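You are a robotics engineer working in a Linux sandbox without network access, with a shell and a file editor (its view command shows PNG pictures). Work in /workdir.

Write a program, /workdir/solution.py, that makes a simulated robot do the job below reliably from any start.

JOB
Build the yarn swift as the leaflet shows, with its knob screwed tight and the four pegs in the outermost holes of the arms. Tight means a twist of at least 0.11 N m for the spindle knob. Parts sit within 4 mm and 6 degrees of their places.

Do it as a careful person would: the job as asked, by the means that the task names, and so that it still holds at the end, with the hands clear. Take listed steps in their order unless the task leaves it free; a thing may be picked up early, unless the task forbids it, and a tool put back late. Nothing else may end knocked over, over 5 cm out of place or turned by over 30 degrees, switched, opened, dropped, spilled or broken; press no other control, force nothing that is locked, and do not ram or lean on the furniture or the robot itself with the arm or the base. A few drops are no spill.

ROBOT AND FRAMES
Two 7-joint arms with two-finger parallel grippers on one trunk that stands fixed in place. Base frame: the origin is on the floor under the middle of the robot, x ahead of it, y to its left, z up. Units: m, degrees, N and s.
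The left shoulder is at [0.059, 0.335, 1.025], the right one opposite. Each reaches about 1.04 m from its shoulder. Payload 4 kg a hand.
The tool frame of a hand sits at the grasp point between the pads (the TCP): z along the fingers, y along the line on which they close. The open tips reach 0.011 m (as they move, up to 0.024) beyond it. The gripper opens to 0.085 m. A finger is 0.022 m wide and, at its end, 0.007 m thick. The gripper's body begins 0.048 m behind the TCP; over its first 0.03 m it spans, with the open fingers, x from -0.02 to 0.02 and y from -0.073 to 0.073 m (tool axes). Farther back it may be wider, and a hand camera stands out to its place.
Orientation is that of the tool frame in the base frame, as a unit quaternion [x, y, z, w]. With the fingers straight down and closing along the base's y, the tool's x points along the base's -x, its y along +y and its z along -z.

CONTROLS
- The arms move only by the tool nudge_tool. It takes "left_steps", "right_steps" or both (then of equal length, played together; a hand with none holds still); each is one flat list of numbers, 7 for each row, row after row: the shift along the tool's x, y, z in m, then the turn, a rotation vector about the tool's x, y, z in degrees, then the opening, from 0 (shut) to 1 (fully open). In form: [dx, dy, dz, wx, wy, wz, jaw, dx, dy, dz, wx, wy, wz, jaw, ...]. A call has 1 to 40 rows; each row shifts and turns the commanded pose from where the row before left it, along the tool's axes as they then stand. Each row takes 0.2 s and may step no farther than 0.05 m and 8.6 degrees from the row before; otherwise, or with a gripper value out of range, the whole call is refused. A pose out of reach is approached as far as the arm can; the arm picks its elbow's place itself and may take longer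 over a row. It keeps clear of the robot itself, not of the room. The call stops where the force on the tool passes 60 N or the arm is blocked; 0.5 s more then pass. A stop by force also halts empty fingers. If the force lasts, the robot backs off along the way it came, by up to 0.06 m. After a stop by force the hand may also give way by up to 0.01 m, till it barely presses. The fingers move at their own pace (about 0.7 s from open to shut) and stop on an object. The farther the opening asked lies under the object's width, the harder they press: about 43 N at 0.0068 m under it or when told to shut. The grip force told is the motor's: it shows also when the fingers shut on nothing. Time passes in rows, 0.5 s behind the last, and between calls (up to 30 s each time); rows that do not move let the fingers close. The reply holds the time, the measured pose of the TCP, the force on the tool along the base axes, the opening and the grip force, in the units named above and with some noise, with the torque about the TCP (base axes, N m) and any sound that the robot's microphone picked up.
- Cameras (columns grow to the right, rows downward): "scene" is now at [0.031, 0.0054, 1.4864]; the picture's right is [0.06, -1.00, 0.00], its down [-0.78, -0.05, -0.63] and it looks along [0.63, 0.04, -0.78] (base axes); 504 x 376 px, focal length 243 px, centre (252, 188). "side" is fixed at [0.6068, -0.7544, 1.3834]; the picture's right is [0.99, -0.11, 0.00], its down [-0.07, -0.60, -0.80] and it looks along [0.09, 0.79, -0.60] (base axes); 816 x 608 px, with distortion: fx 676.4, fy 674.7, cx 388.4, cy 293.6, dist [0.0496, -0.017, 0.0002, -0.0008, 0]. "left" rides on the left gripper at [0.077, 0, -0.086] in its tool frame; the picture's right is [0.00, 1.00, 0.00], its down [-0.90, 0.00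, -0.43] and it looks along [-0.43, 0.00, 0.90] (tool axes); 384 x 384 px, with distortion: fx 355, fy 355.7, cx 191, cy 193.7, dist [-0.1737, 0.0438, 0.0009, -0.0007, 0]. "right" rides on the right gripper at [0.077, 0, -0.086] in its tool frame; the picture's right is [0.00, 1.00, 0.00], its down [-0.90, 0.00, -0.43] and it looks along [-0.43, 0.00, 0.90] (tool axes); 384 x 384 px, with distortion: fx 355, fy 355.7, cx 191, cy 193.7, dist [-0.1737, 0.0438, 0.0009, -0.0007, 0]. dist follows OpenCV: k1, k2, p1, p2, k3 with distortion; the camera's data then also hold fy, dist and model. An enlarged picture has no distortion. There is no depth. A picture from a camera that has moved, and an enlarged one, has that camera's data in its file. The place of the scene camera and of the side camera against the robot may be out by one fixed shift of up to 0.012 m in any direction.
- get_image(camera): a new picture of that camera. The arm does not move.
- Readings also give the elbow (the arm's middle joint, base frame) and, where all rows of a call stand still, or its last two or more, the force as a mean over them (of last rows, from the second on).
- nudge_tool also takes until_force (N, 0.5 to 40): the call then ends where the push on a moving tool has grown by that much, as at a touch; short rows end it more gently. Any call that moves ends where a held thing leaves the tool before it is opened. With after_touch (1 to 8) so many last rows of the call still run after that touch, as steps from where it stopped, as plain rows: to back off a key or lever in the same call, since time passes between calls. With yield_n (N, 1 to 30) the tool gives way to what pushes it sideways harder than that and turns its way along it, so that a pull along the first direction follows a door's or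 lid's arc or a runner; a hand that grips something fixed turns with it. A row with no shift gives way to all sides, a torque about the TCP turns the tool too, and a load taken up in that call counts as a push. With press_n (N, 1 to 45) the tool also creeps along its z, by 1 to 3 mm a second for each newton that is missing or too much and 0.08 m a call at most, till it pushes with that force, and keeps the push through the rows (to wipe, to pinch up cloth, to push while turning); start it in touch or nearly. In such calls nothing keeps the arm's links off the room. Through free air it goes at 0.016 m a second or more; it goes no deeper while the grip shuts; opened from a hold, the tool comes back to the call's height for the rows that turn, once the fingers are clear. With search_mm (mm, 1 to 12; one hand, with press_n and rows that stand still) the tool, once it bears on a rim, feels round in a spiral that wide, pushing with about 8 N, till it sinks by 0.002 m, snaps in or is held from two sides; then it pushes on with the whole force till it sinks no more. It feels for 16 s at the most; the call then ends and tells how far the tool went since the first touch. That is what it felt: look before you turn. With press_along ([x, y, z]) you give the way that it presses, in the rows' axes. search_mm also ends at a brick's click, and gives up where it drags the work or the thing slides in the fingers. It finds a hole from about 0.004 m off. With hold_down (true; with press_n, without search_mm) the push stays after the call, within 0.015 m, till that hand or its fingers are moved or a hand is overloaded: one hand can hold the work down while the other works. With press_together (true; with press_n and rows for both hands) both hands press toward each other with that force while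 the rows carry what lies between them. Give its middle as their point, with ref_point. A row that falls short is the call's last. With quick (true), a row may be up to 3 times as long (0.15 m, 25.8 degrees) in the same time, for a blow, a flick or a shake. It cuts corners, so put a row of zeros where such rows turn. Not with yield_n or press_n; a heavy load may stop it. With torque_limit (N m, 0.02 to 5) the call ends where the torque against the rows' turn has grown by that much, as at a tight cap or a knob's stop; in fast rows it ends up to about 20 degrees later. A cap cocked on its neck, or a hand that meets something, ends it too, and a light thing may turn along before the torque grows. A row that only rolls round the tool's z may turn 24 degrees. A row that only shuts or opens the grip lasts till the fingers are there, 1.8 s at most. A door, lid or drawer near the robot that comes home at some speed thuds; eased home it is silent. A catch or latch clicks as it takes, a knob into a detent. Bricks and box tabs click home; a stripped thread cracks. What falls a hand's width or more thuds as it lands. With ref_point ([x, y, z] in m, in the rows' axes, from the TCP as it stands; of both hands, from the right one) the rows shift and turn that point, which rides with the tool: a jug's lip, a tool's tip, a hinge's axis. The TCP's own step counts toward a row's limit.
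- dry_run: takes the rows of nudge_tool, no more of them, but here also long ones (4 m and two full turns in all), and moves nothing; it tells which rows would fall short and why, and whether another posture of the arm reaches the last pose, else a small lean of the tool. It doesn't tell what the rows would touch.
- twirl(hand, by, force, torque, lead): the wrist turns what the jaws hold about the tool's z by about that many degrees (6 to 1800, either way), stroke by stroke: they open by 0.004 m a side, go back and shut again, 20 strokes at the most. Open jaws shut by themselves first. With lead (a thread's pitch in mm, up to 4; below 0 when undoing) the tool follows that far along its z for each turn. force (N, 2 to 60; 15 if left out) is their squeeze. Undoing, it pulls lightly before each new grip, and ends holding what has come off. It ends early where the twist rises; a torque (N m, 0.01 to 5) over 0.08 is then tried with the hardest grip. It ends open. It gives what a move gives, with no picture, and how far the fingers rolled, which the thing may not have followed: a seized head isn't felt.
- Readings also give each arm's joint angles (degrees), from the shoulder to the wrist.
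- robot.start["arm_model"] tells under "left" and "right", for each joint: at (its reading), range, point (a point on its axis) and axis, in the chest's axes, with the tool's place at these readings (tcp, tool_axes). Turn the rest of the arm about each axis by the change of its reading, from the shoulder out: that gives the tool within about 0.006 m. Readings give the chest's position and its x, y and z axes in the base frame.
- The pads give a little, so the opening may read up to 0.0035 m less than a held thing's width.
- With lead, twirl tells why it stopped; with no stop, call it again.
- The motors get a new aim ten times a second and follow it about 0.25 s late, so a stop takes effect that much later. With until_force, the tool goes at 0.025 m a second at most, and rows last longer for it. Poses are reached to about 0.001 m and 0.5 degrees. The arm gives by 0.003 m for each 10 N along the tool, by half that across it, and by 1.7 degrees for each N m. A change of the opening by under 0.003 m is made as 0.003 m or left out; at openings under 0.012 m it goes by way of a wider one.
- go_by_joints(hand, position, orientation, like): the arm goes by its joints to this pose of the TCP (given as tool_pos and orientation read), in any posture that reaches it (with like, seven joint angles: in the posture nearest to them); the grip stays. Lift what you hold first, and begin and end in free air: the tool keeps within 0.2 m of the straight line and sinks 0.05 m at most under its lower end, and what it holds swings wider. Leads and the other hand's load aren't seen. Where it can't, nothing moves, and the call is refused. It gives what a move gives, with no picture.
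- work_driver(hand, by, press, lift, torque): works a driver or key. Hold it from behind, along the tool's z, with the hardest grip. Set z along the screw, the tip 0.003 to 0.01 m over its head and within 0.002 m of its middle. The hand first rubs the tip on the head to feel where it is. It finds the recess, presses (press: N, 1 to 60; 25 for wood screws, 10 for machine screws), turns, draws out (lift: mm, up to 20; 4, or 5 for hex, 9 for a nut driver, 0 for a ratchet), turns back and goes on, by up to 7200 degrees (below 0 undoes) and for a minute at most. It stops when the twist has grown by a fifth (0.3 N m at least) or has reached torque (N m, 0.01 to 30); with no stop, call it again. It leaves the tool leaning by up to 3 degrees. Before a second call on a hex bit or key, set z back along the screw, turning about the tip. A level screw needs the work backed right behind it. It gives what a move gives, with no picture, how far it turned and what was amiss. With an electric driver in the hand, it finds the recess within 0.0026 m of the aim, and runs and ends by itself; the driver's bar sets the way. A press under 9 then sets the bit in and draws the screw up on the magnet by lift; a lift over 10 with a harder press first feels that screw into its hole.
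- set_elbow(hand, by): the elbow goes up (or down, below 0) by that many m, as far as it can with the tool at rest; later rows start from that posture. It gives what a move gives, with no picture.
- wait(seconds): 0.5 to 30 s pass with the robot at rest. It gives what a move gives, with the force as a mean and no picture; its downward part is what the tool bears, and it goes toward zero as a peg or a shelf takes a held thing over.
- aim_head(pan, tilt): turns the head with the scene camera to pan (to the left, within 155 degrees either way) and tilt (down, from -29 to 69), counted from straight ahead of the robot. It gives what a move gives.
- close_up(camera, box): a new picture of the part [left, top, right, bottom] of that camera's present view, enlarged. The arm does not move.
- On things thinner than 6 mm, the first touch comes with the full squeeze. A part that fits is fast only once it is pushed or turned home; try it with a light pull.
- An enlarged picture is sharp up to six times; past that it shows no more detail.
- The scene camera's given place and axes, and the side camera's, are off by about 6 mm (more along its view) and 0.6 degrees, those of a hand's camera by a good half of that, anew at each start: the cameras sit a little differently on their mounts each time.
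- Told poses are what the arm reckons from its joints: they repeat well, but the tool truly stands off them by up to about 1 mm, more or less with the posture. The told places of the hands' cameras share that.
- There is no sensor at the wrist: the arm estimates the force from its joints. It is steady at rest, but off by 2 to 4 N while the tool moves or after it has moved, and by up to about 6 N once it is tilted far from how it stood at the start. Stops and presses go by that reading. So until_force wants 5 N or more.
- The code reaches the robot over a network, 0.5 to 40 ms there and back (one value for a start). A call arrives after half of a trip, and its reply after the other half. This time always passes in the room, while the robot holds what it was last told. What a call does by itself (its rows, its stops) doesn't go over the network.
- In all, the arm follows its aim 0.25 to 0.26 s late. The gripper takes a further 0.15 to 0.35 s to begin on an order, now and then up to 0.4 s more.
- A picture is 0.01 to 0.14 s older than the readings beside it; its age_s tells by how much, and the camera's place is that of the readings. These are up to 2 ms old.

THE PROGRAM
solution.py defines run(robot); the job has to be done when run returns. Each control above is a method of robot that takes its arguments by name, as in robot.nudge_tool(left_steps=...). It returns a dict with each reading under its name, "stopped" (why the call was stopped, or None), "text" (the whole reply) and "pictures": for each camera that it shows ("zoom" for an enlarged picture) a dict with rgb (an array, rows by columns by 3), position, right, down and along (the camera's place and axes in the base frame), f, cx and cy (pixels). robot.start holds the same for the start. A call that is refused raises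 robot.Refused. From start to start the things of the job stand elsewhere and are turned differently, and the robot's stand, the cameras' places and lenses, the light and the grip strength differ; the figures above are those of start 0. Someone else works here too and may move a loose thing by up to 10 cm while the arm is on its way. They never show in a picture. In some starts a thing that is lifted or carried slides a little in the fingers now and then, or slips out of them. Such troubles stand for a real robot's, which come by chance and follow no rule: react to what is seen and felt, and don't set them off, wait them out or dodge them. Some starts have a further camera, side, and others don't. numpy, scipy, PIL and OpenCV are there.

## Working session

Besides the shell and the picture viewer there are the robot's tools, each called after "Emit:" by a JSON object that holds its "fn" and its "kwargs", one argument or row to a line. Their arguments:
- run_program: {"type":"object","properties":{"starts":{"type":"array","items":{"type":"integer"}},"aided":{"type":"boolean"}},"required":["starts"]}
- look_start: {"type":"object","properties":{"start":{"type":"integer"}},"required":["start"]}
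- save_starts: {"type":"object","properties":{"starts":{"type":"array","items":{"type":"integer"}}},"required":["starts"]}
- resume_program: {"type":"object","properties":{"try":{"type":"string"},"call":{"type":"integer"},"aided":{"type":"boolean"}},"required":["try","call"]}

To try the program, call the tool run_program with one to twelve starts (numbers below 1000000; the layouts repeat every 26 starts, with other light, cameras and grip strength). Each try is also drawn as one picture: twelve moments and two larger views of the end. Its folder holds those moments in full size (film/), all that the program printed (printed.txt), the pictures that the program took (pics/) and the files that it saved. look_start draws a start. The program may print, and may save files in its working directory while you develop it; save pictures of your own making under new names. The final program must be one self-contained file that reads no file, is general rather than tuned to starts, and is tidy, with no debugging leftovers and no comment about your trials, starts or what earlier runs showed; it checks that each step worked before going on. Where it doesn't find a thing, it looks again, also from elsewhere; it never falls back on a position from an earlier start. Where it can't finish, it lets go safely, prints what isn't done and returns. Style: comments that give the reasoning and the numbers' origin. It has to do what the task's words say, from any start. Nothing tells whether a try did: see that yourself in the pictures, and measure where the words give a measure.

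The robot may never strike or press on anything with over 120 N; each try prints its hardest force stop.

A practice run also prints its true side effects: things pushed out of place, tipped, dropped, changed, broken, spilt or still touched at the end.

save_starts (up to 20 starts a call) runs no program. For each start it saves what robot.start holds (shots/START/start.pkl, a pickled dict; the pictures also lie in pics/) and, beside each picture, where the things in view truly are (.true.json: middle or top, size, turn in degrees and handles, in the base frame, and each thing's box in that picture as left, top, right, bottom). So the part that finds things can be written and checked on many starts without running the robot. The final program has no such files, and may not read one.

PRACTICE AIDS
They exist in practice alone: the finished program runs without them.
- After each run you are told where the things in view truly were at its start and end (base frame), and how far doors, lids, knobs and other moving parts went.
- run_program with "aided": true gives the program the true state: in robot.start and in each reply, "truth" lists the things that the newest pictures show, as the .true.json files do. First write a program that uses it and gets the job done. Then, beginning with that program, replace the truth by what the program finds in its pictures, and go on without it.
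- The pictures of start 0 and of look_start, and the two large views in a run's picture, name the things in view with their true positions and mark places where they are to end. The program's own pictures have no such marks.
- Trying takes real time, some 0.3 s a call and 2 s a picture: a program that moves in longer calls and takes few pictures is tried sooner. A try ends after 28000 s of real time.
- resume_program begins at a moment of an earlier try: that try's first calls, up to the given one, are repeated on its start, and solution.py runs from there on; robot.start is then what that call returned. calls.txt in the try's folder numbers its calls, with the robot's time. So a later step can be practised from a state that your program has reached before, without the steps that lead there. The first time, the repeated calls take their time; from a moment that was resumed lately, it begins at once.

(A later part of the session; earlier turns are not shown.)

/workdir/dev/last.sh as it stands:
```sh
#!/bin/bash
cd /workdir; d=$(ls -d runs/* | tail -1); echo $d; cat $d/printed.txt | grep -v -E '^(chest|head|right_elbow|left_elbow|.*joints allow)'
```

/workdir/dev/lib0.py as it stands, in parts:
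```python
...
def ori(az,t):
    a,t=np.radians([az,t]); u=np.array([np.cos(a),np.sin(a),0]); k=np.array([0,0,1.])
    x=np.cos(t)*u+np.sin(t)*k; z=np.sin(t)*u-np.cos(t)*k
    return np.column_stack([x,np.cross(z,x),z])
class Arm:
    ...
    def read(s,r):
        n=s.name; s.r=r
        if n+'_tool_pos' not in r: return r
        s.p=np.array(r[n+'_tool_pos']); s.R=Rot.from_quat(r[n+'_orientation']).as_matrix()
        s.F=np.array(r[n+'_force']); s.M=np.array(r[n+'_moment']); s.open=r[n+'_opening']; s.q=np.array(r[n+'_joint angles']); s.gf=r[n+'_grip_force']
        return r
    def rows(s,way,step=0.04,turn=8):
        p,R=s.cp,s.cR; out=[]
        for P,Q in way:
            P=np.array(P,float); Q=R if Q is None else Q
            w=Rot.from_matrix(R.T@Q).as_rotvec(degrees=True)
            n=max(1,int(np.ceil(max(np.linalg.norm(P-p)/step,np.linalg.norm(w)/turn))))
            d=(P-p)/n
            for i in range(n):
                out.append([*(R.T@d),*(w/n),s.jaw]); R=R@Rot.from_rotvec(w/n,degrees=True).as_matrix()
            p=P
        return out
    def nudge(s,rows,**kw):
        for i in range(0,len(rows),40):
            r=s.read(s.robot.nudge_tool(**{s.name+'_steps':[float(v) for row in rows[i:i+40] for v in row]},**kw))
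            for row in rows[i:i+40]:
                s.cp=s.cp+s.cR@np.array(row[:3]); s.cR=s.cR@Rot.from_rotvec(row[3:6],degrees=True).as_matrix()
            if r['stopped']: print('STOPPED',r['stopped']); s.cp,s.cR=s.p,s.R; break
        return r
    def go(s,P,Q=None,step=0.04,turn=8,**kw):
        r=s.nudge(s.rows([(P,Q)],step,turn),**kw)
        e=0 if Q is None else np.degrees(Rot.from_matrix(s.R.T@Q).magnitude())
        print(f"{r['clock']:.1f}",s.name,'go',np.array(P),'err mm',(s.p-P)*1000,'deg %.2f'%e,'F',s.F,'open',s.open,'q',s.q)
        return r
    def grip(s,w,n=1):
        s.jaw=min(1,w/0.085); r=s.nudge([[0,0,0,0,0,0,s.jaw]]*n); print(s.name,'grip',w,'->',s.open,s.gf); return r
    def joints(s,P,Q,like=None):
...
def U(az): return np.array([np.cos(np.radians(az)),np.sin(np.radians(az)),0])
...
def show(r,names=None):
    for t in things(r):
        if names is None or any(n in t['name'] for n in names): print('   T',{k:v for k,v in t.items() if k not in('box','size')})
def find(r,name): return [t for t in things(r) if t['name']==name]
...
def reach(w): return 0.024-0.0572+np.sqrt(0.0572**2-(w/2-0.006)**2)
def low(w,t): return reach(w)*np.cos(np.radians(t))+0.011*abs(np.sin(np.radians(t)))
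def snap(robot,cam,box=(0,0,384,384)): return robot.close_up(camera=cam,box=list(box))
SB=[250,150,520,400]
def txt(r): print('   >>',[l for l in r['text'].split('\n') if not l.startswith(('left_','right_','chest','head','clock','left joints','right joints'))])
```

Emit:
{"fn": "resume_program", "kwargs": {
  "try": "005_start0",
  "call": 40,
  "aided": true
}}

```text
start 0: the program ran to its end; ended at 88 s after 37 calls; force stops 0; side effects: none; picture: runs/007_start0/film.png
truly, at the start (base frame, m): spindle foot middle [0.678, -0.037, 0.789], turned 156.0 degrees; cross foot middle [0.69, 0.225, 0.758], turned 1.0 degrees; spindle spacer middle [0.536, -0.324, 0.755], turned 141.0 degrees; nylon washer middle [0.735, -0.335, 0.757], turned -90.0 degrees; nylon washer middle [0.795, -0.335, 0.757], turned -90.0 degrees; swift arm middle [0.688, 0.293, 0.755], turned 1.0 degrees; swift arm middle [0.687, 0.359, 0.755], turned 1.0 degrees; yarn peg middle [0.615, -0.255, 0.792], turned -90.0 degrees; yarn peg middle [0.672, -0.255, 0.792], turned -90.0 degrees; yarn peg middle [0.729, -0.255, 0.792], turned -90.0 degrees; yarn peg middle [0.786, -0.255, 0.792], turned -90.0 degrees; spindle knob middle [0.672, -0.335, 0.757], turned 0.0 degrees; arm board middle [0.688, 0.293, 0.743], turned -89.0 degrees; peg board middle [0.7, -0.295, 0.751], turned -90.0 degrees
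truly, at the end (base frame, m): spindle foot middle [0.644, -0.009, 0.789], turned 90.0 degrees; cross foot middle [0.644, -0.009, 0.752], turned 0.0 degrees; spindle spacer middle [0.536, -0.324, 0.755], turned 141.0 degrees; nylon washer middle [0.735, -0.335, 0.757], turned -90.0 degrees; nylon washer middle [0.795, -0.335, 0.757], turned -90.0 degrees; swift arm middle [0.688, 0.293, 0.755], turned 1.0 degrees; swift arm middle [0.687, 0.359, 0.755], turned 1.0 degrees; yarn peg middle [0.615, -0.255, 0.792], turned -90.0 degrees; yarn peg middle [0.672, -0.255, 0.792], turned -90.0 degrees; yarn peg middle [0.729, -0.255, 0.792], turned -90.0 degrees; yarn peg middle [0.786, -0.255, 0.792], turned -90.0 degrees; spindle knob middle [0.672, -0.335, 0.757], turned 0.0 degrees; peg board middle [0.7, -0.295, 0.751], turned -90.0 degrees; arm board middle [0.688, 0.293, 0.743], turned -89.0 degrees; swift leaflet middle [1.023, 0.003, 0.873], turned -78.0 degrees
3.0 [-0.2  0.7  0.3] [ 0.05 -0.1   0.03] [-1.1 -0.6  0.4]
zero 63.8 [-0.2  0.7  0.3] [ 0.05 -0.1   0.03] [-1.1 -0.5  0.4]
zero 64.5 [-0.2  0.7  0.3] [ 0.05 -0.1   0.03] [-1.  -0.6  0.4]
zero 65.2 [-0.2  0.7  0.3] [ 0.05 -0.1   0.03] [-1.  -0.6  0.4]
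corr 65.9 [ 0.2 -0.5 -0.2] [-0.05 -0.15  0.01] [-1.2 -0.7  1.2]
corr 66.7 [0.1 0.4 0.4] [0.03 0.25 0.08] [-0.9 -0.7  1.4]
corr 67.4 [-0.4 -0.1 -0.4] [0.03 0.25 0.08] [-1.6 -2.   2.3]
corr 68.1 [ 0.6 -0.2 -0.1] [ 0.15 -0.33  0.06] [-1.  -1.3  1.8]
+.3x 68.8 [ 0.7 -0.2  0. ] [ 0.04 -0.38  0.03] [-1.  -1.2  1.8]
+.3x 69.6 [ 0.7 -0.1 -0.1] [ 0.04 -0.38  0.03] [-1.  -1.3  1.8]
+.3x 70.3 [ 1.6  0.1 -0.3] [ 0.04 -0.38  0.03] [-1.1 -0.9  1.2]
+.3x 71.0 [ 1.5  0.  -0.4] [ 0.04 -0.38  0.03] [-1.1 -1.   1.2]
-.3x 71.7 [ 1.5  0.  -0.3] [ 0.04 -0.38  0.03] [-1.1 -1.   1.3]
-.3x 72.5 [ 0.4 -0.1 -0.3] [ 0.04 -0.38  0.03] [-1.  -1.1  1.1]
-.3x 73.2 [ 0.5  0.  -0.2] [ 0.04 -0.38  0.03] [-0.9 -1.1  1.1]
-.3x 73.9 [ 0.5  0.  -0.3] [ 0.04 -0.38  0.03] [-1.  -1.1  1.1]
+.5y 74.6 [ 0.5  0.  -0.3] [ 0.04 -0.38  0.03] [-0.9 -1.1  1.1]
+.5y 75.4 [ 0.6  0.9 -0.2] [ 0.04 -0.38  0.03] [-1.2 -0.6  1.5]
+.5y 76.1 [ 0.6  0.9 -0.3] [ 0.04 -0.38  0.03] [-1.2 -0.6  1.4]
-.5y 76.8 [ 0.5  0.9 -0.3] [ 0.04 -0.38  0.03] [-1.2 -0.6  1.5]
-.5y 77.5 [ 0.6  0.9 -0.3] [ 0.04 -0.38  0.03] [-1.2 -0.5  1.5]
-.5y 78.2 [ 0.7 -0.1 -0.1] [ 0.15 -0.33  0.06] [-1.4 -1.4  1.6]
-5z 79.2 [-0.2 -0.4 -5.3] [ 0.04 -0.38  0.03] [-1.7 -1.6  2.5]
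-5z 80.1 [  0.7   0.2 -10.2] [ 0.15 -0.33  0.06] [-1.9 -1.5  1.8]
-5z 81.0 [  0.2  -0.6 -14.9] [ 0.15 -0.33  0.06] [-2.4 -1.9  1.3]
-5z 82.0 [  0.4  -0.7 -20.1] [ 0.04 -0.38  0.03] [-2.6 -2.2  0.8]
-10z f 83.3 [  0.5  -0.6 -31.4] [ 0.15 -0.33  0.06] [-2.3 -0.6  0.4]
-10z f 84.6 [ -0.3  -0.2 -40.6] [ 0.15 -0.33  0.06] [-2.3 -1.4  1. ]
-10z f 85.9 [  0.3  -0.5 -51.4] [ 0.15 -0.33  0.06] [-1.3 -0.2  0.6]
+50z 86.8 [ 0.4  0.6 -0.9] [ 0.11 -0.23  0.07] [ 0.  -1.6 -0.6]
wait 88.4 [ 0.3  0.1 -1.1] [ 0.15 -0.33  0.06] [ 0.  -1.7 -0.2]
[ 0.6277 -0.0261  1.039 ] [ 0.6284 -0.0244  1.0396] [ 0.0752  0.0007 -0.0862] [array([ 0.0003,  1.    , -0.0003]), array([-0.9023,  0.0001, -0.4311]), array([-0.4311,  0.0005,  0.9023])]
[0.901, 0.374, 0.203, -0.083]
every row is in reach dict_keys(['stopped', 'text', 'every row is in reach', 'truth', 'pictures'])
every row is in reach
left hand would fall short: row 2, 3 (row 2: joint 7 at its end (1 is at the shoulder); short by 0.001 m and 50.0 degrees; another posture of the arm reaches the last pose)
```

```bash
/workdir/dev/last.sh | head -24 | cut -c1-170
```

```text
runs/007_start0
61.0 left go [ 0.6051 -0.0479  0.93  ] err mm [-0.3  0.8  0. ] deg 0.12 F [-1.4 -0.7  0.9] open 0.0601 q [ 55.3  55.7  27.1  46.6   3.   78.4 -85.4]
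arrive 61.0 [-0.3  0.8  0. ] [ 0.05 -0.1   0.03] [-1.4 -0.7  0.9]
wait 62.0 [-0.2  0.7  0.2] [ 0.05 -0.1   0.03] [-1.  -0.5  0.4]
wait 63.0 [-0.2  0.7  0.3] [ 0.05 -0.1   0.03] [-1.1 -0.6  0.4]
zero 63.8 [-0.2  0.7  0.3] [ 0.05 -0.1   0.03] [-1.1 -0.5  0.4]
zero 64.5 [-0.2  0.7  0.3] [ 0.05 -0.1   0.03] [-1.  -0.6  0.4]
zero 65.2 [-0.2  0.7  0.3] [ 0.05 -0.1   0.03] [-1.  -0.6  0.4]
corr 65.9 [ 0.2 -0.5 -0.2] [-0.05 -0.15  0.01] [-1.2 -0.7  1.2]
corr 66.7 [0.1 0.4 0.4] [0.03 0.25 0.08] [-0.9 -0.7  1.4]
corr 67.4 [-0.4 -0.1 -0.4] [0.03 0.25 0.08] [-1.6 -2.   2.3]
corr 68.1 [ 0.6 -0.2 -0.1] [ 0.15 -0.33  0.06] [-1.  -1.3  1.8]
+.3x 68.8 [ 0.7 -0.2  0. ] [ 0.04 -0.38  0.03] [-1.  -1.2  1.8]
+.3x 69.6 [ 0.7 -0.1 -0.1] [ 0.04 -0.38  0.03] [-1.  -1.3  1.8]
+.3x 70.3 [ 1.6  0.1 -0.3] [ 0.04 -0.38  0.03] [-1.1 -0.9  1.2]
+.3x 71.0 [ 1.5  0.  -0.4] [ 0.04 -0.38  0.03] [-1.1 -1.   1.2]
-.3x 71.7 [ 1.5  0.  -0.3] [ 0.04 -0.38  0.03] [-1.1 -1.   1.3]
-.3x 72.5 [ 0.4 -0.1 -0.3] [ 0.04 -0.38  0.03] [-1.  -1.1  1.1]
-.3x 73.2 [ 0.5  0.  -0.2] [ 0.04 -0.38  0.03] [-0.9 -1.1  1.1]
-.3x 73.9 [ 0.5  0.  -0.3] [ 0.04 -0.38  0.03] [-1.  -1.1  1.1]
+.5y 74.6 [ 0.5  0.  -0.3] [ 0.04 -0.38  0.03] [-0.9 -1.1  1.1]
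+.5y 75.4 [ 0.6  0.9 -0.2] [ 0.04 -0.38  0.03] [-1.2 -0.6  1.5]
+.5y 76.1 [ 0.6  0.9 -0.3] [ 0.04 -0.38  0.03] [-1.2 -0.6  1.4]
-.5y 76.8 [ 0.5  0.9 -0.3] [ 0.04 -0.38  0.03] [-1.2 -0.6  1.5]
```

```bash
cd /workdir; cat > dev/e4.py <<'E'
def run(robot):
    A=Arm(robot,'left'); P=np.array([0.6051,0.0479,0.93]); Q=ori(-30,25)
    log=[]
    def raw(d,w=(0,0,0),n=1,**kw):
        A.read(robot.nudge_tool(left_steps=[float(v) for v in [*(A.R.T@np.array(d)/n),*(A.R.T@np.array(w)/n),A.jaw]*n],**kw))
        log.append([*((A.p-P)*1000),*Rot.from_matrix(A.R@Q.T).as_rotvec(degrees=True),*A.q])
    A.go(P,Q)
    for ax in range(3):
        for sg in (1,-1):
            for i in range(15): raw(np.eye(3)[ax]*0.0002*sg)
    for ax in range(3):
        for sg in (1,-1):
            for i in range(10): raw([0,0,0],np.eye(3)[ax]*0.15*sg)
    np.save('log.npy',np.array(log))
E
cat dev/lib0.py dev/e4.py > solution.py
```

```text
(no output)
```

Emit:
{"fn": "resume_program", "kwargs": {
  "try": "005_start0",
  "call": 40
}}

```text
start 0: the program ran to its end; ended at 169 s after 151 calls; force stops 0; side effects: none; picture: runs/008_start0/film.png
truly, at the start (base frame, m): spindle foot middle [0.678, -0.037, 0.789], turned 156.0 degrees; cross foot middle [0.69, 0.225, 0.758], turned 1.0 degrees; spindle spacer middle [0.536, -0.324, 0.755], turned 141.0 degrees; nylon washer middle [0.735, -0.335, 0.757], turned -90.0 degrees; nylon washer middle [0.795, -0.335, 0.757], turned -90.0 degrees; swift arm middle [0.688, 0.293, 0.755], turned 1.0 degrees; swift arm middle [0.687, 0.359, 0.755], turned 1.0 degrees; yarn peg middle [0.615, -0.255, 0.792], turned -90.0 degrees; yarn peg middle [0.672, -0.255, 0.792], turned -90.0 degrees; yarn peg middle [0.729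, -0.255, 0.792], turned -90.0 degrees; yarn peg middle [0.786, -0.255, 0.792], turned -90.0 degrees; spindle knob middle [0.672, -0.335, 0.757], turned 0.0 degrees; arm board middle [0.688, 0.293, 0.743], turned -89.0 degrees; peg board middle [0.7, -0.295, 0.751], turned -90.0 degrees
truly, at the end (base frame, m): spindle foot middle [0.644, -0.009, 0.789], turned 90.0 degrees; cross foot middle [0.644, -0.009, 0.752], turned 0.0 degrees; spindle spacer middle [0.536, -0.324, 0.755], turned 141.0 degrees; nylon washer middle [0.735, -0.335, 0.757], turned -90.0 degrees; nylon washer middle [0.795, -0.335, 0.757], turned -90.0 degrees; swift arm middle [0.688, 0.293, 0.755], turned 1.0 degrees; swift arm middle [0.687, 0.359, 0.755], turned 1.0 degrees; yarn peg middle [0.615, -0.255, 0.792], turned -90.0 degrees; yarn peg middle [0.672, -0.255, 0.792], turned -90.0 degrees; yarn peg middle [0.729, -0.255, 0.792], turned -90.0 degrees; yarn peg middle [0.786, -0.255, 0.792], turned -90.0 degrees; spindle knob middle [0.672, -0.335, 0.757], turned 0.0 degrees; peg board middle [0.7, -0.295, 0.751], turned -90.0 degrees; arm board middle [0.688, 0.293, 0.743], turned -89.0 degrees; swift leaflet middle [1.023, 0.003, 0.873], turned -78.0 degrees
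60.4 left go [0.6051 0.0479 0.93  ] err mm [-0.9  0.1  0.4] deg 0.26 F [0.8 0.1 0.4] open 0.0601 q [ 15.5  33.  -17.5  91.1  16.4  33.1 -10. ]
```

```bash
cd /workdir; python3 -c "import matplotlib; print(matplotlib.__version__)"; f=$(find runs/008* -name log.npy); echo $f; python3 - $f <<'E'
import numpy as np,sys
np.set_printoptions(precision=1,suppress=True,linewidth=250)
l=np.load(sys.argv[1])
for ax in range(3):
    print('move',ax); print(l[ax*30:ax*30+30,:3].T)
np.set_printoptions(precision=2)
for ax in range(3):
    print('turn',ax); print(l[90+ax*20:110+ax*20,3:6].T)
E
```

```text
runs/008_start0/log.npy
move 0
[[-0.4  0.8  0.6  0.7  0.7  1.5  1.4  1.4  1.4  2.9  2.8  2.8  2.8  3.4  3.3  3.3  3.3  3.3  2.3  2.3  2.3  2.3  1.3  2.1  0.7  0.8  0.8  0.8  0.8 -0.3]
 [ 0.3  0.4  0.4  0.4  0.4  0.4  0.4  0.4  0.4  0.3  0.3  0.3  0.3 -0.2  0.   0.   0.   0.   0.1  0.2  0.2  0.2 -0.1  0.   0.   0.   0.   0.   0.   0. ]
 [ 0.1 -0.2 -0.3 -0.2 -0.3  0.  -0.1  0.  -0.1  0.2  0.1  0.2  0.2  0.   0.5  0.5  0.4  0.5  0.4  0.4  0.4  0.4  0.1 -0.1 -0.1  0.1  0.   0.   0.  -0.1]]
move 1
[[-0.2 -0.3 -0.2 -0.2 -0.2 -0.3 -0.3 -0.3 -0.3 -0.3  0.5  0.5  0.5  0.5  0.6  0.6  0.5  0.4  0.4  0.4  0.6  0.6  0.6  0.6  0.6 -0.4 -0.4 -0.4 -0.4 -0.3]
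 [ 0.   1.1  1.   1.   1.   2.1  2.   2.   2.   2.   3.2  3.2  3.2  3.2  4.1  4.   2.9  3.   3.   3.   2.   2.1  2.1  2.1  2.1  1.1  1.1  1.1  1.1 -0.1]
 [ 0.   0.2  0.3  0.3  0.3 -0.2  0.1  0.   0.   0.   0.  -0.1  0.   0.  -1.  -1.  -0.8 -1.  -0.9 -0.9  0.1  0.1  0.   0.   0.   0.1  0.2  0.1  0.1  0.2]]
move 2
[[-0.3 -0.3 -0.3 -0.3 -0.3 -0.3 -0.3 -0.1 -0.1 -0.2 -0.1 -0.3 -0.4 -0.4 -0.4 -0.4 -0.4 -0.4 -0.4 -0.4 -0.4 -0.4 -0.4 -0.3 -0.5 -0.5 -0.5 -0.5 -0.2 -0.2]
 [ 0.   0.  -0.1 -0.1 -0.1 -0.1 -0.1 -0.2 -0.2 -0.2 -0.2 -0.1 -0.1 -0.1 -0.1 -0.1 -0.1 -0.1 -0.1  0.1  0.   0.   0.   0.  -0.1 -0.1 -0.1 -0.1  0.1  0. ]
 [-0.1  0.   1.3  1.3  1.2  1.2  1.2  2.   2.   1.9  1.9  3.   3.   2.9  2.9  2.9  2.9  2.9  2.9  2.   2.1  2.1  2.1  2.1  0.9  1.   1.   1.  -0.1 -0.1]]
turn 0
[[ 0.24  0.24  0.24  0.75  0.73  0.73  0.73  1.33  1.33  1.33  1.33  1.33  1.33  0.83  0.94  0.94  0.45  0.45  0.45 -0.07]
 [ 0.2   0.2   0.2   0.18  0.18  0.18  0.18 -0.35 -0.35 -0.35 -0.35 -0.35 -0.35  0.04  0.01  0.01  0.03  0.03  0.03 -0.09]
 [ 0.25  0.25  0.25  0.12  0.23  0.23  0.23  0.14  0.14  0.14  0.14  0.14  0.14  0.15  0.17  0.17  0.19  0.19  0.19  0.19]]
turn 1
[[-0.07 -0.05 -0.05 -0.05 -0.05 -0.25 -0.15 -0.15 -0.21 -0.13 -0.13 -0.13 -0.15 -0.15 -0.15 -0.16 -0.05 -0.16 -0.16 -0.15]
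 [-0.09  0.39  0.39  0.39  0.39  0.94  0.91  0.91  1.53  1.39  1.39  1.39  0.91  0.91  0.91  0.42  0.39  0.42  0.42 -0.07]
 [ 0.19  0.17  0.17  0.17  0.17  0.1   0.12  0.12  0.07  0.1   0.1   0.1   0.12  0.12  0.12  0.14  0.17  0.14  0.14  0.06]]
turn 2
[[-0.17 -0.17 -0.16 -0.16 -0.16 -0.14 -0.14 -0.14 -0.09 -0.12 -0.12 -0.12 -0.14 -0.14 -0.14 -0.13 -0.16 -0.16 -0.17 -0.17]
 [-0.06 -0.06 -0.04 -0.04 -0.04 -0.02 -0.02 -0.02 -0.01 -0.   -0.   -0.   -0.02 -0.02 -0.02 -0.05 -0.04 -0.04 -0.06 -0.06]
 [ 0.16  0.16  0.65  0.65  0.65  1.13  1.13  1.13  1.51  1.62  1.62  1.62  1.13  1.13  1.13  0.54  0.65  0.65  0.16  0.16]]Traceback (most recent call last):
  File "<string>", line 1, in <module>
    import matplotlib; print(matplotlib.__version__)
    ^^^^^^^^^^^^^^^^^
ModuleNotFoundError: No module named 'matplotlib'
```

```bash
cd /workdir; grep -E ' 13[2-6]\.' runs/006_start0/calls.txt; python3 - <<'E'
s=open('dev/lib0.py').read()
s=s.replace("p,R=s.cp,s.cR; out=[]","p,R=s.p,s.R; out=[]")
s=s.replace("""print(f"{r['clock']:.1f}",s.name,'go',np.array(P),'err mm',(s.p-P)*1000,'deg %.2f'%e,'F',s.F,'open',s.open,'q',s.q)""","""if r['stopped'] or np.abs(s.p-P).max()>0.002 or e>1: print(f"{r['clock']:.1f}",s.name,'go',np.array(P),'err mm',np.round((s.p-P)*1000,1),'deg %.2f'%e,'F',s.F,'open',s.open)""")
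s=s.replace("print('STOPPED',r['stopped'])","print('STOPPED',r['stopped'][:90])")
s=s.replace("; print(s.name,'grip',w,'->',s.open,s.gf); return r","; return r")
s=s.replace("print('   T',{k:v for k,v in t.items() if k not in('box','size')})","print('   T',*[v for k,v in t.items() if k not in('box','size')])")
s+='''
def fine(A,P,Q):
    for i in range(4):
        e=np.round((P-A.p)*1000)/1000; w=Rot.from_matrix(Q@A.R.T).as_rotvec(degrees=True); w=np.where(abs(w)>0.33,np.round(w*2)/2,0)
        if not e.any() and not w.any(): break
        A.go(A.p+e,Rot.from_rotvec(w,degrees=True).as_matrix()@A.R)
def down(A,d,step=0.003,f=10):
    return A.go(A.p-d*Z,None,step=step,until_force=f)
'''
open('dev/lib0.py','w').write(s)
E
cat > dev/e5.py <<'E'
def run(robot):
    L,R=Arm(robot,'left'),Arm(robot,'right')
    r=robot.get_image(camera='side'); r0=r; show(r,['swift arm'])
    C=np.array([0.644,-0.009,0])
    t=[t for t in find(r,'swift arm') if t['tilt']>90][0]
    fine(L,L.p+(C-t['centre'])*[1,1,0],ori(45,25))
    r=down(L,0.052); r=snap(robot,'side',SB); show(r,['swift arm'])
    L.grip(0.05); L.go(L.p+0.12*Z); r=snap(robot,'left'); show(r,['swift arm'])
    L.go([0.6,0.3,1.0],ori(0,25))
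    def ring(t,w,below,seat,az2=20,tl=33):
        c=np.array(t['centre']); b=t['foot_top_z'][0]
        g=c-0.006*U(0); g[2]=b-below+low(w,tl)
        R.go(g+0.13*Z,ori(0,tl)); R.grip(w+0.02); snap(robot,'right')
        R.go(g+0.02*Z); fine(R,g+0.02*Z,ori(0,tl)); snap(robot,'right')
        R.go(g,step=0.01); R.grip(0); snap(robot,'right'); R.go(g+0.14*Z,step=0.02)
        h=C-0.006*U(az2); h[2]=g[2]-b+0.848
        R.go(h+0.03*Z,ori(az2,tl));R.go(h); fine(R,h,ori(az2,tl)); r=snap(robot,'right',(100,140,284,324)); show(r,[t['name']])
        r=down(R,0.848-seat); r=snap(robot,'side',SB); show(r,[t['name']]); R.grip(w+0.015); R.go(R.p+0.13*Z); r=snap(robot,'right'); show(r,[t['name']])
        R.go([0.6,-0.3,0.95],ori(0,25))
    ring([t for t in find(r0,'nylon washer') if t['centre'][1]<-0.2][0],0.032,0.003,0.821)
    t=find(r0,'spindle knob')[0]; g=np.array(t['centre']); g[2]=0.746+0.006+reach(0.03)
    R.go(g+0.1*Z,ori(0,0)); R.go(g+0.02*Z); fine(R,g+0.02*Z,ori(0,0)); R.go(g,step=0.02); R.grip(0); R.go(g+0.13*Z)
    h=C.copy(); h[2]=g[2]-0.746+0.845
    R.go(h+0.02*Z,ori(0,0)); R.go(h); fine(R,h,ori(0,0)); r=down(R,0.025,step=0.002,f=6); r=snap(robot,'side',SB); show(r,['knob','foot'])
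    for i in range(3):
        r=R.read(robot.twirl(hand='right',by=720,force=15,torque=0.15,lead=1.25)); txt(r); print(r['clock'],R.p,R.q,R.open,R.F,R.M); r=snap(robot,'side',SB); show(r,['knob','foot','swift arm'])
E
cat dev/lib0.py dev/e5.py > solution.py
```

```text
105 132.5 s nudge_tool
106 133.2 s nudge_tool
107 133.2 s close_up
108 136.0 s nudge_tool
109 136.0 s close_up
```

Emit:
{"fn": "resume_program", "kwargs": {
  "try": "006_start0",
  "call": 106,
  "aided": true
}}

```text
start 0: the program ran to its end; ended at 213 s after 53 calls; force stops 0; side effects: none; picture: runs/009_start0/film.png
truly, at the start (base frame, m): spindle foot middle [0.678, -0.037, 0.789], turned 156.0 degrees; cross foot middle [0.69, 0.225, 0.758], turned 1.0 degrees; spindle spacer middle [0.536, -0.324, 0.755], turned 141.0 degrees; nylon washer middle [0.735, -0.335, 0.757], turned -90.0 degrees; nylon washer middle [0.795, -0.335, 0.757], turned -90.0 degrees; swift arm middle [0.688, 0.293, 0.755], turned 1.0 degrees; swift arm middle [0.687, 0.359, 0.755], turned 1.0 degrees; yarn peg middle [0.615, -0.255, 0.792], turned -90.0 degrees; yarn peg middle [0.672, -0.255, 0.792], turned -90.0 degrees; yarn peg middle [0.729, -0.255, 0.792], turned -90.0 degrees; yarn peg middle [0.786, -0.255, 0.792], turned -90.0 degrees; spindle knob middle [0.672, -0.335, 0.757], turned 0.0 degrees; arm board middle [0.688, 0.293, 0.743], turned -89.0 degrees; peg board middle [0.7, -0.295, 0.751], turned -90.0 degrees
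truly, at the end (base frame, m): spindle foot middle [0.644, -0.009, 0.789], turned 90.0 degrees; cross foot middle [0.644, -0.009, 0.752], turned 0.0 degrees; spindle spacer middle [0.644, -0.009, 0.779], turned 158.0 degrees; nylon washer middle [0.644, -0.009, 0.797], turned -55.0 degrees; nylon washer middle [0.623, -0.002, 0.821], turned -149.0 degrees; swift arm middle [0.644, -0.01, 0.809], turned -43.0 degrees; swift arm middle [0.645, -0.017, 0.824], turned 52.0 degrees; yarn peg middle [0.615, -0.255, 0.792], turned -90.0 degrees; yarn peg middle [0.672, -0.255, 0.792], turned -90.0 degrees; yarn peg middle [0.729, -0.255, 0.792], turned -90.0 degrees; yarn peg middle [0.786, -0.255, 0.792], turned -90.0 degrees; spindle knob middle [0.552, 0.166, 0.751], turned 106.0 degrees; arm board middle [0.688, 0.293, 0.743], turned -89.0 degrees; peg board middle [0.7, -0.295, 0.751], turned -90.0 degrees; swift leaflet middle [1.023, 0.003, 0.873], turned -78.0 degrees
47.0 90 [0.809, 0.839]
   T nylon washer [0.644, -0.009, 0.797] -55.0 0 [0.794, 0.8]
   T nylon washer [0.645, -0.009, 0.851] -70.0 1 [0.848, 0.854]
STOPPED stopped in row 7 (right hand): the force on the tool changed by as much as was asked; the 
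162.2 right go [ 0.6388 -0.0109  0.843 ] err mm [ 1.6  0.  21.2] deg 0.00 F [0.5 0.6 2.1] open 0.0319
   T nylon washer [0.644, -0.009, 0.797] -55.0 0 [0.794, 0.8]
   T nylon washer [0.647, -0.009, 0.845] -70.0 1 [0.842, 0.848]
   T nylon washer [0.644, -0.009, 0.797] -55.0 0 [0.794, 0.8]
   T nylon washer [0.629, -0.001, 0.824] -169.0 132 [0.805, 0.843]
STOPPED stopped in row 8 (right hand): the force on the tool changed by as much as was asked; the 
186.4 right go [ 0.6441 -0.0089  0.849 ] err mm [-0.6 -0.2 18.9] deg 0.00 F [ 0.  -0.1 -1.4] open 0.0301
   T spindle foot [0.644, -0.009, 0.789] 90.0 0 [0.74, 0.838]
   T cross foot [0.644, -0.009, 0.752] 0.0 0 [0.74, 0.764]
   T spindle knob [0.644, -0.009, 0.85] 0.0 0 [0.839, 0.861]
   >> ['fingers rolled: 140.0', 'strokes: 2', 'stopped: the grip shut on nothing']
208.7 [ 0.6441 -0.0088  0.8654] [28.6 59.  -0.4 43.3  0.3 77.9 11.1] 0.0 [ 0.1  1.1 -0.8] [-0.39 -0.08  0.18]
   T spindle foot [0.644, -0.009, 0.789] 90.0 0 [0.74, 0.838]
   T cross foot [0.644, -0.009, 0.752] 0.0 0 [0.74, 0.764]
   T swift arm [0.644, -0.01, 0.809] -43.0 0 [0.8, 0.818]
   T swift arm [0.645, -0.017, 0.824] 52.0 90 [0.809, 0.839]
   T spindle knob [0.552, 0.166, 0.751] 106.0 180 [0.74, 0.762]
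   >> ['fingers rolled: 0.0', 'strokes: 0', 'stopped: the jaws are shut, and hold nothing']
210.8 [ 0.6442 -0.0088  0.8654] [28.6 59.  -0.4 43.3  0.3 77.9 11.1] 0.0 [ 0.1  1.2 -0.9] [-0.4  -0.08  0.17]
   T spindle foot [0.644, -0.009, 0.789] 90.0 0 [0.74, 0.838]
   T cross foot [0.644, -0.009, 0.752] 0.0 0 [0.74, 0.764]
   T swift arm [0.644, -0.01, 0.809] -43.0 0 [0.8, 0.818]
   T swift arm [0.645, -0.017, 0.824] 52.0 90 [0.809, 0.839]
   T spindle knob [0.552, 0.166, 0.751] 106.0 180 [0.74, 0.762]
   >> ['fingers rolled: 0.0', 'strokes: 0', 'stopped: the jaws are shut, and hold nothing']
212.8 [ 0.6442 -0.0088  0.8654] [28.6 59.  -0.4 43.3  0.3 77.9 11.1] 0.0 [ 0.2  1.1 -0.9] [-0.38 -0.08  0.18]
   T spindle foot [0.644, -0.009, 0.789] 90.0 0 [0.74, 0.838]
   T cross foot [0.644, -0.009, 0.752] 0.0 0 [0.74, 0.764]
   T swift arm [0.644, -0.01, 0.809] -43.0 0 [0.8, 0.818]
   T swift arm [0.645, -0.017, 0.824] 52.0 90 [0.809, 0.839]
   T spindle knob [0.552, 0.166, 0.751] 106.0 180 [0.74, 0.762]
```

```bash
/workdir/dev/last.sh | cut -c1-420
```

```text
runs/009_start0
   T swift arm [0.644, -0.01, 0.809] -45.0 0 [0.8, 0.818]
   T swift arm [0.642, -0.008, 0.858] 45.0 180 [0.848, 0.868]
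STOPPED stopped in row 11 (left hand): the force on the tool changed by as much as was asked; the 
138.9 left go [ 0.6058 -0.0486  0.8233] err mm [ 1.3 -0.8 31.3] deg 0.00 F [ 0.3 -0.7  1. ] open 0.0301
   T swift arm [0.644, -0.01, 0.809] -45.0 0 [0.8, 0.818]
   T swift arm [0.646, -0.01, 0.84] 45.0 176 [0.82, 0.859]
   T swift arm [0.644, -0.01, 0.809] -45.0 0 [0.8, 0.818]
   T swift arm [0.646, -0.016, 0.824] 47.0 90 [0.809, 0.839]
   T nylon washer [0.644, -0.009, 0.797] -55.0 0 [0.794, 0.8]
   T nylon washer [0.645, -0.009, 0.851] -70.0 1 [0.848, 0.854]
STOPPED stopped in row 7 (right hand): the force on the tool changed by as much as was asked; the 
162.2 right go [ 0.6388 -0.0109  0.843 ] err mm [ 1.6  0.  21.2] deg 0.00 F [0.5 0.6 2.1] open 0.0319
   T nylon washer [0.644, -0.009, 0.797] -55.0 0 [0.794, 0.8]
   T nylon washer [0.647, -0.009, 0.845] -70.0 1 [0.842, 0.848]
   T nylon washer [0.644, -0.009, 0.797] -55.0 0 [0.794, 0.8]
   T nylon washer [0.629, -0.001, 0.824] -169.0 132 [0.805, 0.843]
STOPPED stopped in row 8 (right hand): the force on the tool changed by as much as was asked; the 
186.4 right go [ 0.6441 -0.0089  0.849 ] err mm [-0.6 -0.2 18.9] deg 0.00 F [ 0.  -0.1 -1.4] open 0.0301
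   T spindle foot [0.644, -0.009, 0.789] 90.0 0 [0.74, 0.838]
   T cross foot [0.644, -0.009, 0.752] 0.0 0 [0.74, 0.764]
   T spindle knob [0.644, -0.009, 0.85] 0.0 0 [0.839, 0.861]
   >> ['fingers rolled: 140.0', 'strokes: 2', 'stopped: the grip shut on nothing']
208.7 [ 0.6441 -0.0088  0.8654] [28.6 59.  -0.4 43.3  0.3 77.9 11.1] 0.0 [ 0.1  1.1 -0.8] [-0.39 -0.08  0.18]
   T spindle foot [0.644, -0.009, 0.789] 90.0 0 [0.74, 0.838]
   T cross foot [0.644, -0.009, 0.752] 0.0 0 [0.74, 0.764]
   T swift arm [0.644, -0.01, 0.809] -43.0 0 [0.8, 0.818]
   T swift arm [0.645, -0.017, 0.824] 52.0 90 [0.809, 0.839]
   T spindle knob [0.552, 0.166, 0.751] 106.0 180 [0.74, 0.762]
   >> ['fingers rolled: 0.0', 'strokes: 0', 'stopped: the jaws are shut, and hold nothing']
210.8 [ 0.6442 -0.0088  0.8654] [28.6 59.  -0.4 43.3  0.3 77.9 11.1] 0.0 [ 0.1  1.2 -0.9] [-0.4  -0.08  0.17]
   T spindle foot [0.644, -0.009, 0.789] 90.0 0 [0.74, 0.838]
   T cross foot [0.644, -0.009, 0.752] 0.0 0 [0.74, 0.764]
   T swift arm [0.644, -0.01, 0.809] -43.0 0 [0.8, 0.818]
   T swift arm [0.645, -0.017, 0.824] 52.0 90 [0.809, 0.839]
   T spindle knob [0.552, 0.166, 0.751] 106.0 180 [0.74, 0.762]
   >> ['fingers rolled: 0.0', 'strokes: 0', 'stopped: the jaws are shut, and hold nothing']
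212.8 [ 0.6442 -0.0088  0.8654] [28.6 59.  -0.4 43.3  0.3 77.9 11.1] 0.0 [ 0.2  1.1 -0.9] [-0.38 -0.08  0.18]
   T spindle foot [0.644, -0.009, 0.789] 90.0 0 [0.74, 0.838]
   T cross foot [0.644, -0.009, 0.752] 0.0 0 [0.74, 0.764]
   T swift arm [0.644, -0.01, 0.809] -43.0 0 [0.8, 0.818]
   T swift arm [0.645, -0.017, 0.824] 52.0 90 [0.809, 0.839]
   T spindle knob [0.552, 0.166, 0.751] 106.0 180 [0.74, 0.762]
```

```bash
cd /workdir; cat > dev/e5.py <<'E'
def run(robot):
    L,R=Arm(robot,'left'),Arm(robot,'right')
    r=robot.get_image(camera='side'); r0=r; show(r,['swift arm'])
    C=np.array([0.644,-0.009,0])
    L.go(L.p+[0.001,0,0.001]); r=down(L,0.020,f=12); print(L.p,L.F); r=snap(robot,'side',SB); show(r,['swift arm'])
    L.grip(0.05); L.go(L.p+0.12*Z); r=snap(robot,'left'); show(r,['swift arm'])
    L.go([0.6,0.3,1.0],ori(0,25))
    def ring(t,w,below,seat,az2=20,tl=33):
        c=np.array(t['centre']); b=t['foot_top_z'][0]
        g=c-0.006*U(0); g[2]=b-below+low(w,tl)
        R.go(g+0.13*Z,ori(0,tl)); R.grip(w+0.02)
        R.go(g+0.02*Z); fine(R,g+0.02*Z,ori(0,tl))
        R.go(g,step=0.01); R.grip(0); R.go(g+0.14*Z,step=0.02)
        h=C-0.006*U(az2); h[2]=g[2]-b+0.842; h[0]-=0.001
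        R.go(h+0.03*Z,ori(az2,tl));R.go(h); fine(R,h,ori(az2,tl)); r=snap(robot,'right',(130,200,254,324)); show(r,[t['name']])
        r=down(R,0.842-seat,f=12); r=snap(robot,'side',SB); show(r,[t['name']]); R.grip(w+0.015); R.go(R.p+0.13*Z); r=snap(robot,'right'); show(r,[t['name']])
        R.go([0.6,-0.3,0.95],ori(0,25))
    ring([t for t in find(r0,'nylon washer') if t['centre'][1]<-0.2][0],0.032,0.003,0.821)
    t=find(r0,'spindle knob')[0]; g=np.array(t['centre']); g[2]=0.746+0.006+reach(0.03)
    R.go(g+0.1*Z,ori(0,0)); R.go(g+0.02*Z); fine(R,g+0.02*Z,ori(0,0)); R.go(g,step=0.02); R.grip(0); R.go(g+0.13*Z)
    h=C.copy(); h[2]=g[2]-0.746+0.845
    R.go(h+0.02*Z,ori(0,0)); R.go(h); fine(R,h,ori(0,0)); r=down(R,0.025,step=0.002,f=6); r=snap(robot,'side',SB); show(r,['knob','foot'])
    for i in range(3):
        r=R.read(robot.twirl(hand='right',by=720,force=15,torque=0.15,lead=1.25)); txt(r); print(r['clock'],R.p,R.q,R.open,R.F,R.M); r=snap(robot,'side',SB); show(r,['knob','e foot','swift arm'])
E
cat dev/lib0.py dev/e5.py > solution.py
```

```text
(no output)
```

Emit:
{"fn": "resume_program", "kwargs": {
  "try": "006_start0",
  "call": 108,
  "aided": true
}}

```text
start 0: the program ran to its end; ended at 369 s after 50 calls; force stops 0; side effects: none; picture: runs/010_start0/film.png
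truly, at the start (base frame, m): spindle foot middle [0.678, -0.037, 0.789], turned 156.0 degrees; cross foot middle [0.69, 0.225, 0.758], turned 1.0 degrees; spindle spacer middle [0.536, -0.324, 0.755], turned 141.0 degrees; nylon washer middle [0.735, -0.335, 0.757], turned -90.0 degrees; nylon washer middle [0.795, -0.335, 0.757], turned -90.0 degrees; swift arm middle [0.688, 0.293, 0.755], turned 1.0 degrees; swift arm middle [0.687, 0.359, 0.755], turned 1.0 degrees; yarn peg middle [0.615, -0.255, 0.792], turned -90.0 degrees; yarn peg middle [0.672, -0.255, 0.792], turned -90.0 degrees; yarn peg middle [0.729, -0.255, 0.792], turned -90.0 degrees; yarn peg middle [0.786, -0.255, 0.792], turned -90.0 degrees; spindle knob middle [0.672, -0.335, 0.757], turned 0.0 degrees; arm board middle [0.688, 0.293, 0.743], turned -89.0 degrees; peg board middle [0.7, -0.295, 0.751], turned -90.0 degrees
truly, at the end (base frame, m): spindle foot middle [0.643, -0.009, 0.789], turned 89.0 degrees; cross foot middle [0.643, -0.009, 0.752], turned 0.0 degrees; spindle spacer middle [0.643, -0.009, 0.779], turned 158.0 degrees; nylon washer middle [0.643, -0.009, 0.797], turned -56.0 degrees; nylon washer middle [0.643, -0.01, 0.821], turned 152.0 degrees; swift arm middle [0.643, -0.009, 0.809], turned -47.0 degrees; swift arm middle [0.643, -0.009, 0.809], turned 43.0 degrees; yarn peg middle [0.615, -0.255, 0.792], turned -90.0 degrees; yarn peg middle [0.672, -0.255, 0.792], turned -90.0 degrees; yarn peg middle [0.729, -0.255, 0.792], turned -90.0 degrees; yarn peg middle [0.786, -0.255, 0.792], turned -90.0 degrees; spindle knob middle [0.643, -0.009, 0.837], turned 4.0 degrees; arm board middle [0.688, 0.293, 0.743], turned -89.0 degrees; peg board middle [0.7, -0.295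, 0.751], turned -90.0 degrees; swift leaflet middle [1.023, 0.003, 0.873], turned -78.0 degrees
-0.8  1. ] open 0.0301
[ 0.6048 -0.0475  0.8352] [ 0.4 -0.8  1. ]
   T swift arm [0.645, -0.009, 0.809] -45.0 0 [0.8, 0.818]
   T swift arm [0.644, -0.008, 0.818] 45.0 179 [0.805, 0.831]
   T swift arm [0.645, -0.009, 0.809] -45.0 0 [0.8, 0.818]
   T swift arm [0.644, -0.009, 0.815] 45.0 171 [0.804, 0.827]
   T nylon washer [0.644, -0.009, 0.797] -55.0 0 [0.794, 0.8]
   T nylon washer [0.643, -0.009, 0.845] -70.0 0 [0.842, 0.848]
161.8 right go [ 0.6373 -0.0114  0.8429] err mm [0.7 0.2 5.4] deg 0.00 F [-0.7 -0.9  7.1] open 0.0319
   T nylon washer [0.644, -0.009, 0.797] -55.0 0 [0.794, 0.8]
   T nylon washer [0.643, -0.009, 0.83] -70.0 0 [0.826, 0.833]
165.2 right go [ 0.6379 -0.0113  0.9783] err mm [ 0.4 -0.4 -5.4] deg 0.00 F [ 0.9  1.5 -1.1] open 0.0468
   T nylon washer [0.644, -0.009, 0.797] -55.0 0 [0.794, 0.8]
   T nylon washer [0.644, -0.009, 0.827] -71.0 9 [0.821, 0.834]
STOPPED stopped in row 8 (right hand): the force on the tool changed by as much as was asked; the 
184.7 right go [ 0.6447 -0.0085  0.8493] err mm [-0.2 -0.2 16.6] deg 0.00 F [-0.2  1.  -0.6] open 0.0301
   T spindle foot [0.644, -0.009, 0.789] 90.0 0 [0.74, 0.838]
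   T cross foot [0.644, -0.009, 0.752] 0.0 0 [0.74, 0.764]
   T spindle knob [0.646, -0.009, 0.848] 0.0 0 [0.837, 0.859]
   >> ['fingers rolled: 720.0', 'strokes: 6']
246.3 [ 0.6438 -0.0095  0.8638] [ 29.5  58.3   2.8  45.   -2.7  76.4 -27.9] 0.045 [-0.2  0.2 -1.3] [ 0.07 -0.03 -0.08]
   T spindle foot [0.644, -0.009, 0.789] 89.0 0 [0.74, 0.838]
   T swift arm [0.644, -0.009, 0.809] -47.0 0 [0.8, 0.818]
   T swift arm [0.644, -0.009, 0.809] 43.0 180 [0.8, 0.818]
   T spindle knob [0.644, -0.009, 0.842] 0.0 0 [0.831, 0.853]
   >> ['fingers rolled: 720.0', 'strokes: 6']
307.6 [ 0.6438 -0.0096  0.8619] [ 29.   58.3   1.6  45.3  -1.6  76.  -28.5] 0.045 [ 0.3 -0.1 -1. ] [0.04 0.07 0.14]
   T spindle foot [0.643, -0.009, 0.789] 89.0 0 [0.74, 0.838]
   T swift arm [0.644, -0.009, 0.809] -47.0 0 [0.8, 0.818]
   T swift arm [0.644, -0.009, 0.809] 43.0 180 [0.8, 0.818]
   T spindle knob [0.643, -0.009, 0.839] 1.0 0 [0.828, 0.85]
   >> ['fingers rolled: 720.0', 'strokes: 6']
368.9 [ 0.6423 -0.0094  0.8607] [ 29.   58.2   1.1  45.9  -1.2  75.5 -28.5] 0.0443 [-0.1  0.  -0.7] [-0.17 -0.03 -0.03]
   T spindle foot [0.643, -0.009, 0.789] 89.0 0 [0.74, 0.838]
   T swift arm [0.643, -0.009, 0.809] -47.0 0 [0.8, 0.818]
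   T swift arm [0.643, -0.009, 0.809] 43.0 180 [0.8, 0.818]
   T spindle knob [0.643, -0.009, 0.837] 4.0 0 [0.826, 0.848]
```

```bash
/workdir/dev/last.sh | head -24 | cut -c1-420
```

```text
runs/010_start0
   T swift arm [0.644, -0.01, 0.809] -45.0 0 [0.8, 0.818]
   T swift arm [0.642, -0.009, 0.825] 45.0 179 [0.814, 0.837]
STOPPED stopped in row 7 (left hand): the force on the tool changed by as much as was asked; the c
139.0 left go [ 0.6043 -0.047   0.8245] err mm [ 0.5 -0.5 10.7] deg 0.00 F [ 0.4 -0.8  1. ] open 0.0301
[ 0.6048 -0.0475  0.8352] [ 0.4 -0.8  1. ]
   T swift arm [0.645, -0.009, 0.809] -45.0 0 [0.8, 0.818]
   T swift arm [0.644, -0.008, 0.818] 45.0 179 [0.805, 0.831]
   T swift arm [0.645, -0.009, 0.809] -45.0 0 [0.8, 0.818]
   T swift arm [0.644, -0.009, 0.815] 45.0 171 [0.804, 0.827]
   T nylon washer [0.644, -0.009, 0.797] -55.0 0 [0.794, 0.8]
   T nylon washer [0.643, -0.009, 0.845] -70.0 0 [0.842, 0.848]
161.8 right go [ 0.6373 -0.0114  0.8429] err mm [0.7 0.2 5.4] deg 0.00 F [-0.7 -0.9  7.1] open 0.0319
   T nylon washer [0.644, -0.009, 0.797] -55.0 0 [0.794, 0.8]
   T nylon washer [0.643, -0.009, 0.83] -70.0 0 [0.826, 0.833]
165.2 right go [ 0.6379 -0.0113  0.9783] err mm [ 0.4 -0.4 -5.4] deg 0.00 F [ 0.9  1.5 -1.1] open 0.0468
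   T nylon washer [0.644, -0.009, 0.797] -55.0 0 [0.794, 0.8]
   T nylon washer [0.644, -0.009, 0.827] -71.0 9 [0.821, 0.834]
STOPPED stopped in row 8 (right hand): the force on the tool changed by as much as was asked; the 
184.7 right go [ 0.6447 -0.0085  0.8493] err mm [-0.2 -0.2 16.6] deg 0.00 F [-0.2  1.  -0.6] open 0.0301
   T spindle foot [0.644, -0.009, 0.789] 90.0 0 [0.74, 0.838]
   T cross foot [0.644, -0.009, 0.752] 0.0 0 [0.74, 0.764]
   T spindle knob [0.646, -0.009, 0.848] 0.0 0 [0.837, 0.859]
   >> ['fingers rolled: 720.0', 'strokes: 6']
```

```bash
cd /workdir; tail -3 runs/010_start0/calls.txt; cat > dev/e6.py <<'E'
def run(robot):
    L,R=Arm(robot,'left'),Arm(robot,'right')
    for i in range(2):
        r=R.read(robot.twirl(hand='right',by=720,force=15,torque=0.15,lead=1.25)); txt(r); print(r['clock'],R.p,R.q,R.open,R.F,R.M); r=snap(robot,'side',SB); show(r,['knob','e foot','swift arm'])
        if 'stopped' in R.r['text']: break
    R.jaw=0.6; R.go(R.p+0.05*Z); R.go([0.63,-0.05,0.96],ori(20,25)); r=snap(robot,'right'); r=robot.get_image(camera='side')
    r0=r; tl=30
    t=sorted(find(r,'yarn peg'),key=lambda t:t['centre'][0])[0]
    g=np.array(t['centre']); g[2]=0.837-0.003; g[0]-=0.006
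    R.go(g+0.1*Z,ori(0,tl)); R.grip(0.04); snap(robot,'right'); R.go(g+0.04*Z); fine(R,g+0.04*Z,ori(0,tl)); snap(robot,'right'); R.go(g,step=0.02); R.grip(0); snap(robot,'right',(110,150,274,314))
    for i in range(4): R.go(R.p+0.003*Z); print('pull',R.p,R.F)
    R.go(g+0.12*Z); snap(robot,'right',(110,150,274,314)); r=snap(robot,'side',[260,250,460,450]); show(r,['peg'])
    a=[t for t in find(r0,'swift arm') if t['tilt']>90][0]
    H=np.array(a['centre'])-0.155*U(a['yaw']); h=H-0.006*U(0); h[2]=g[2]-0.747+0.823
    R.go(h+0.03*Z); R.go(h+[-0.02,0,0]); snap(robot,'right',(110,130,274,294)); R.go(h); fine(R,h,ori(0,tl)); snap(robot,'right',(110,150,274,314));r=snap(robot,'side',[230,260,350,400]); show(r,['peg'])
E
cat dev/lib0.py dev/e6.py > solution.py
```

```text
156 307.6 s close_up
157 368.9 s twirl
158 368.9 s close_up
```

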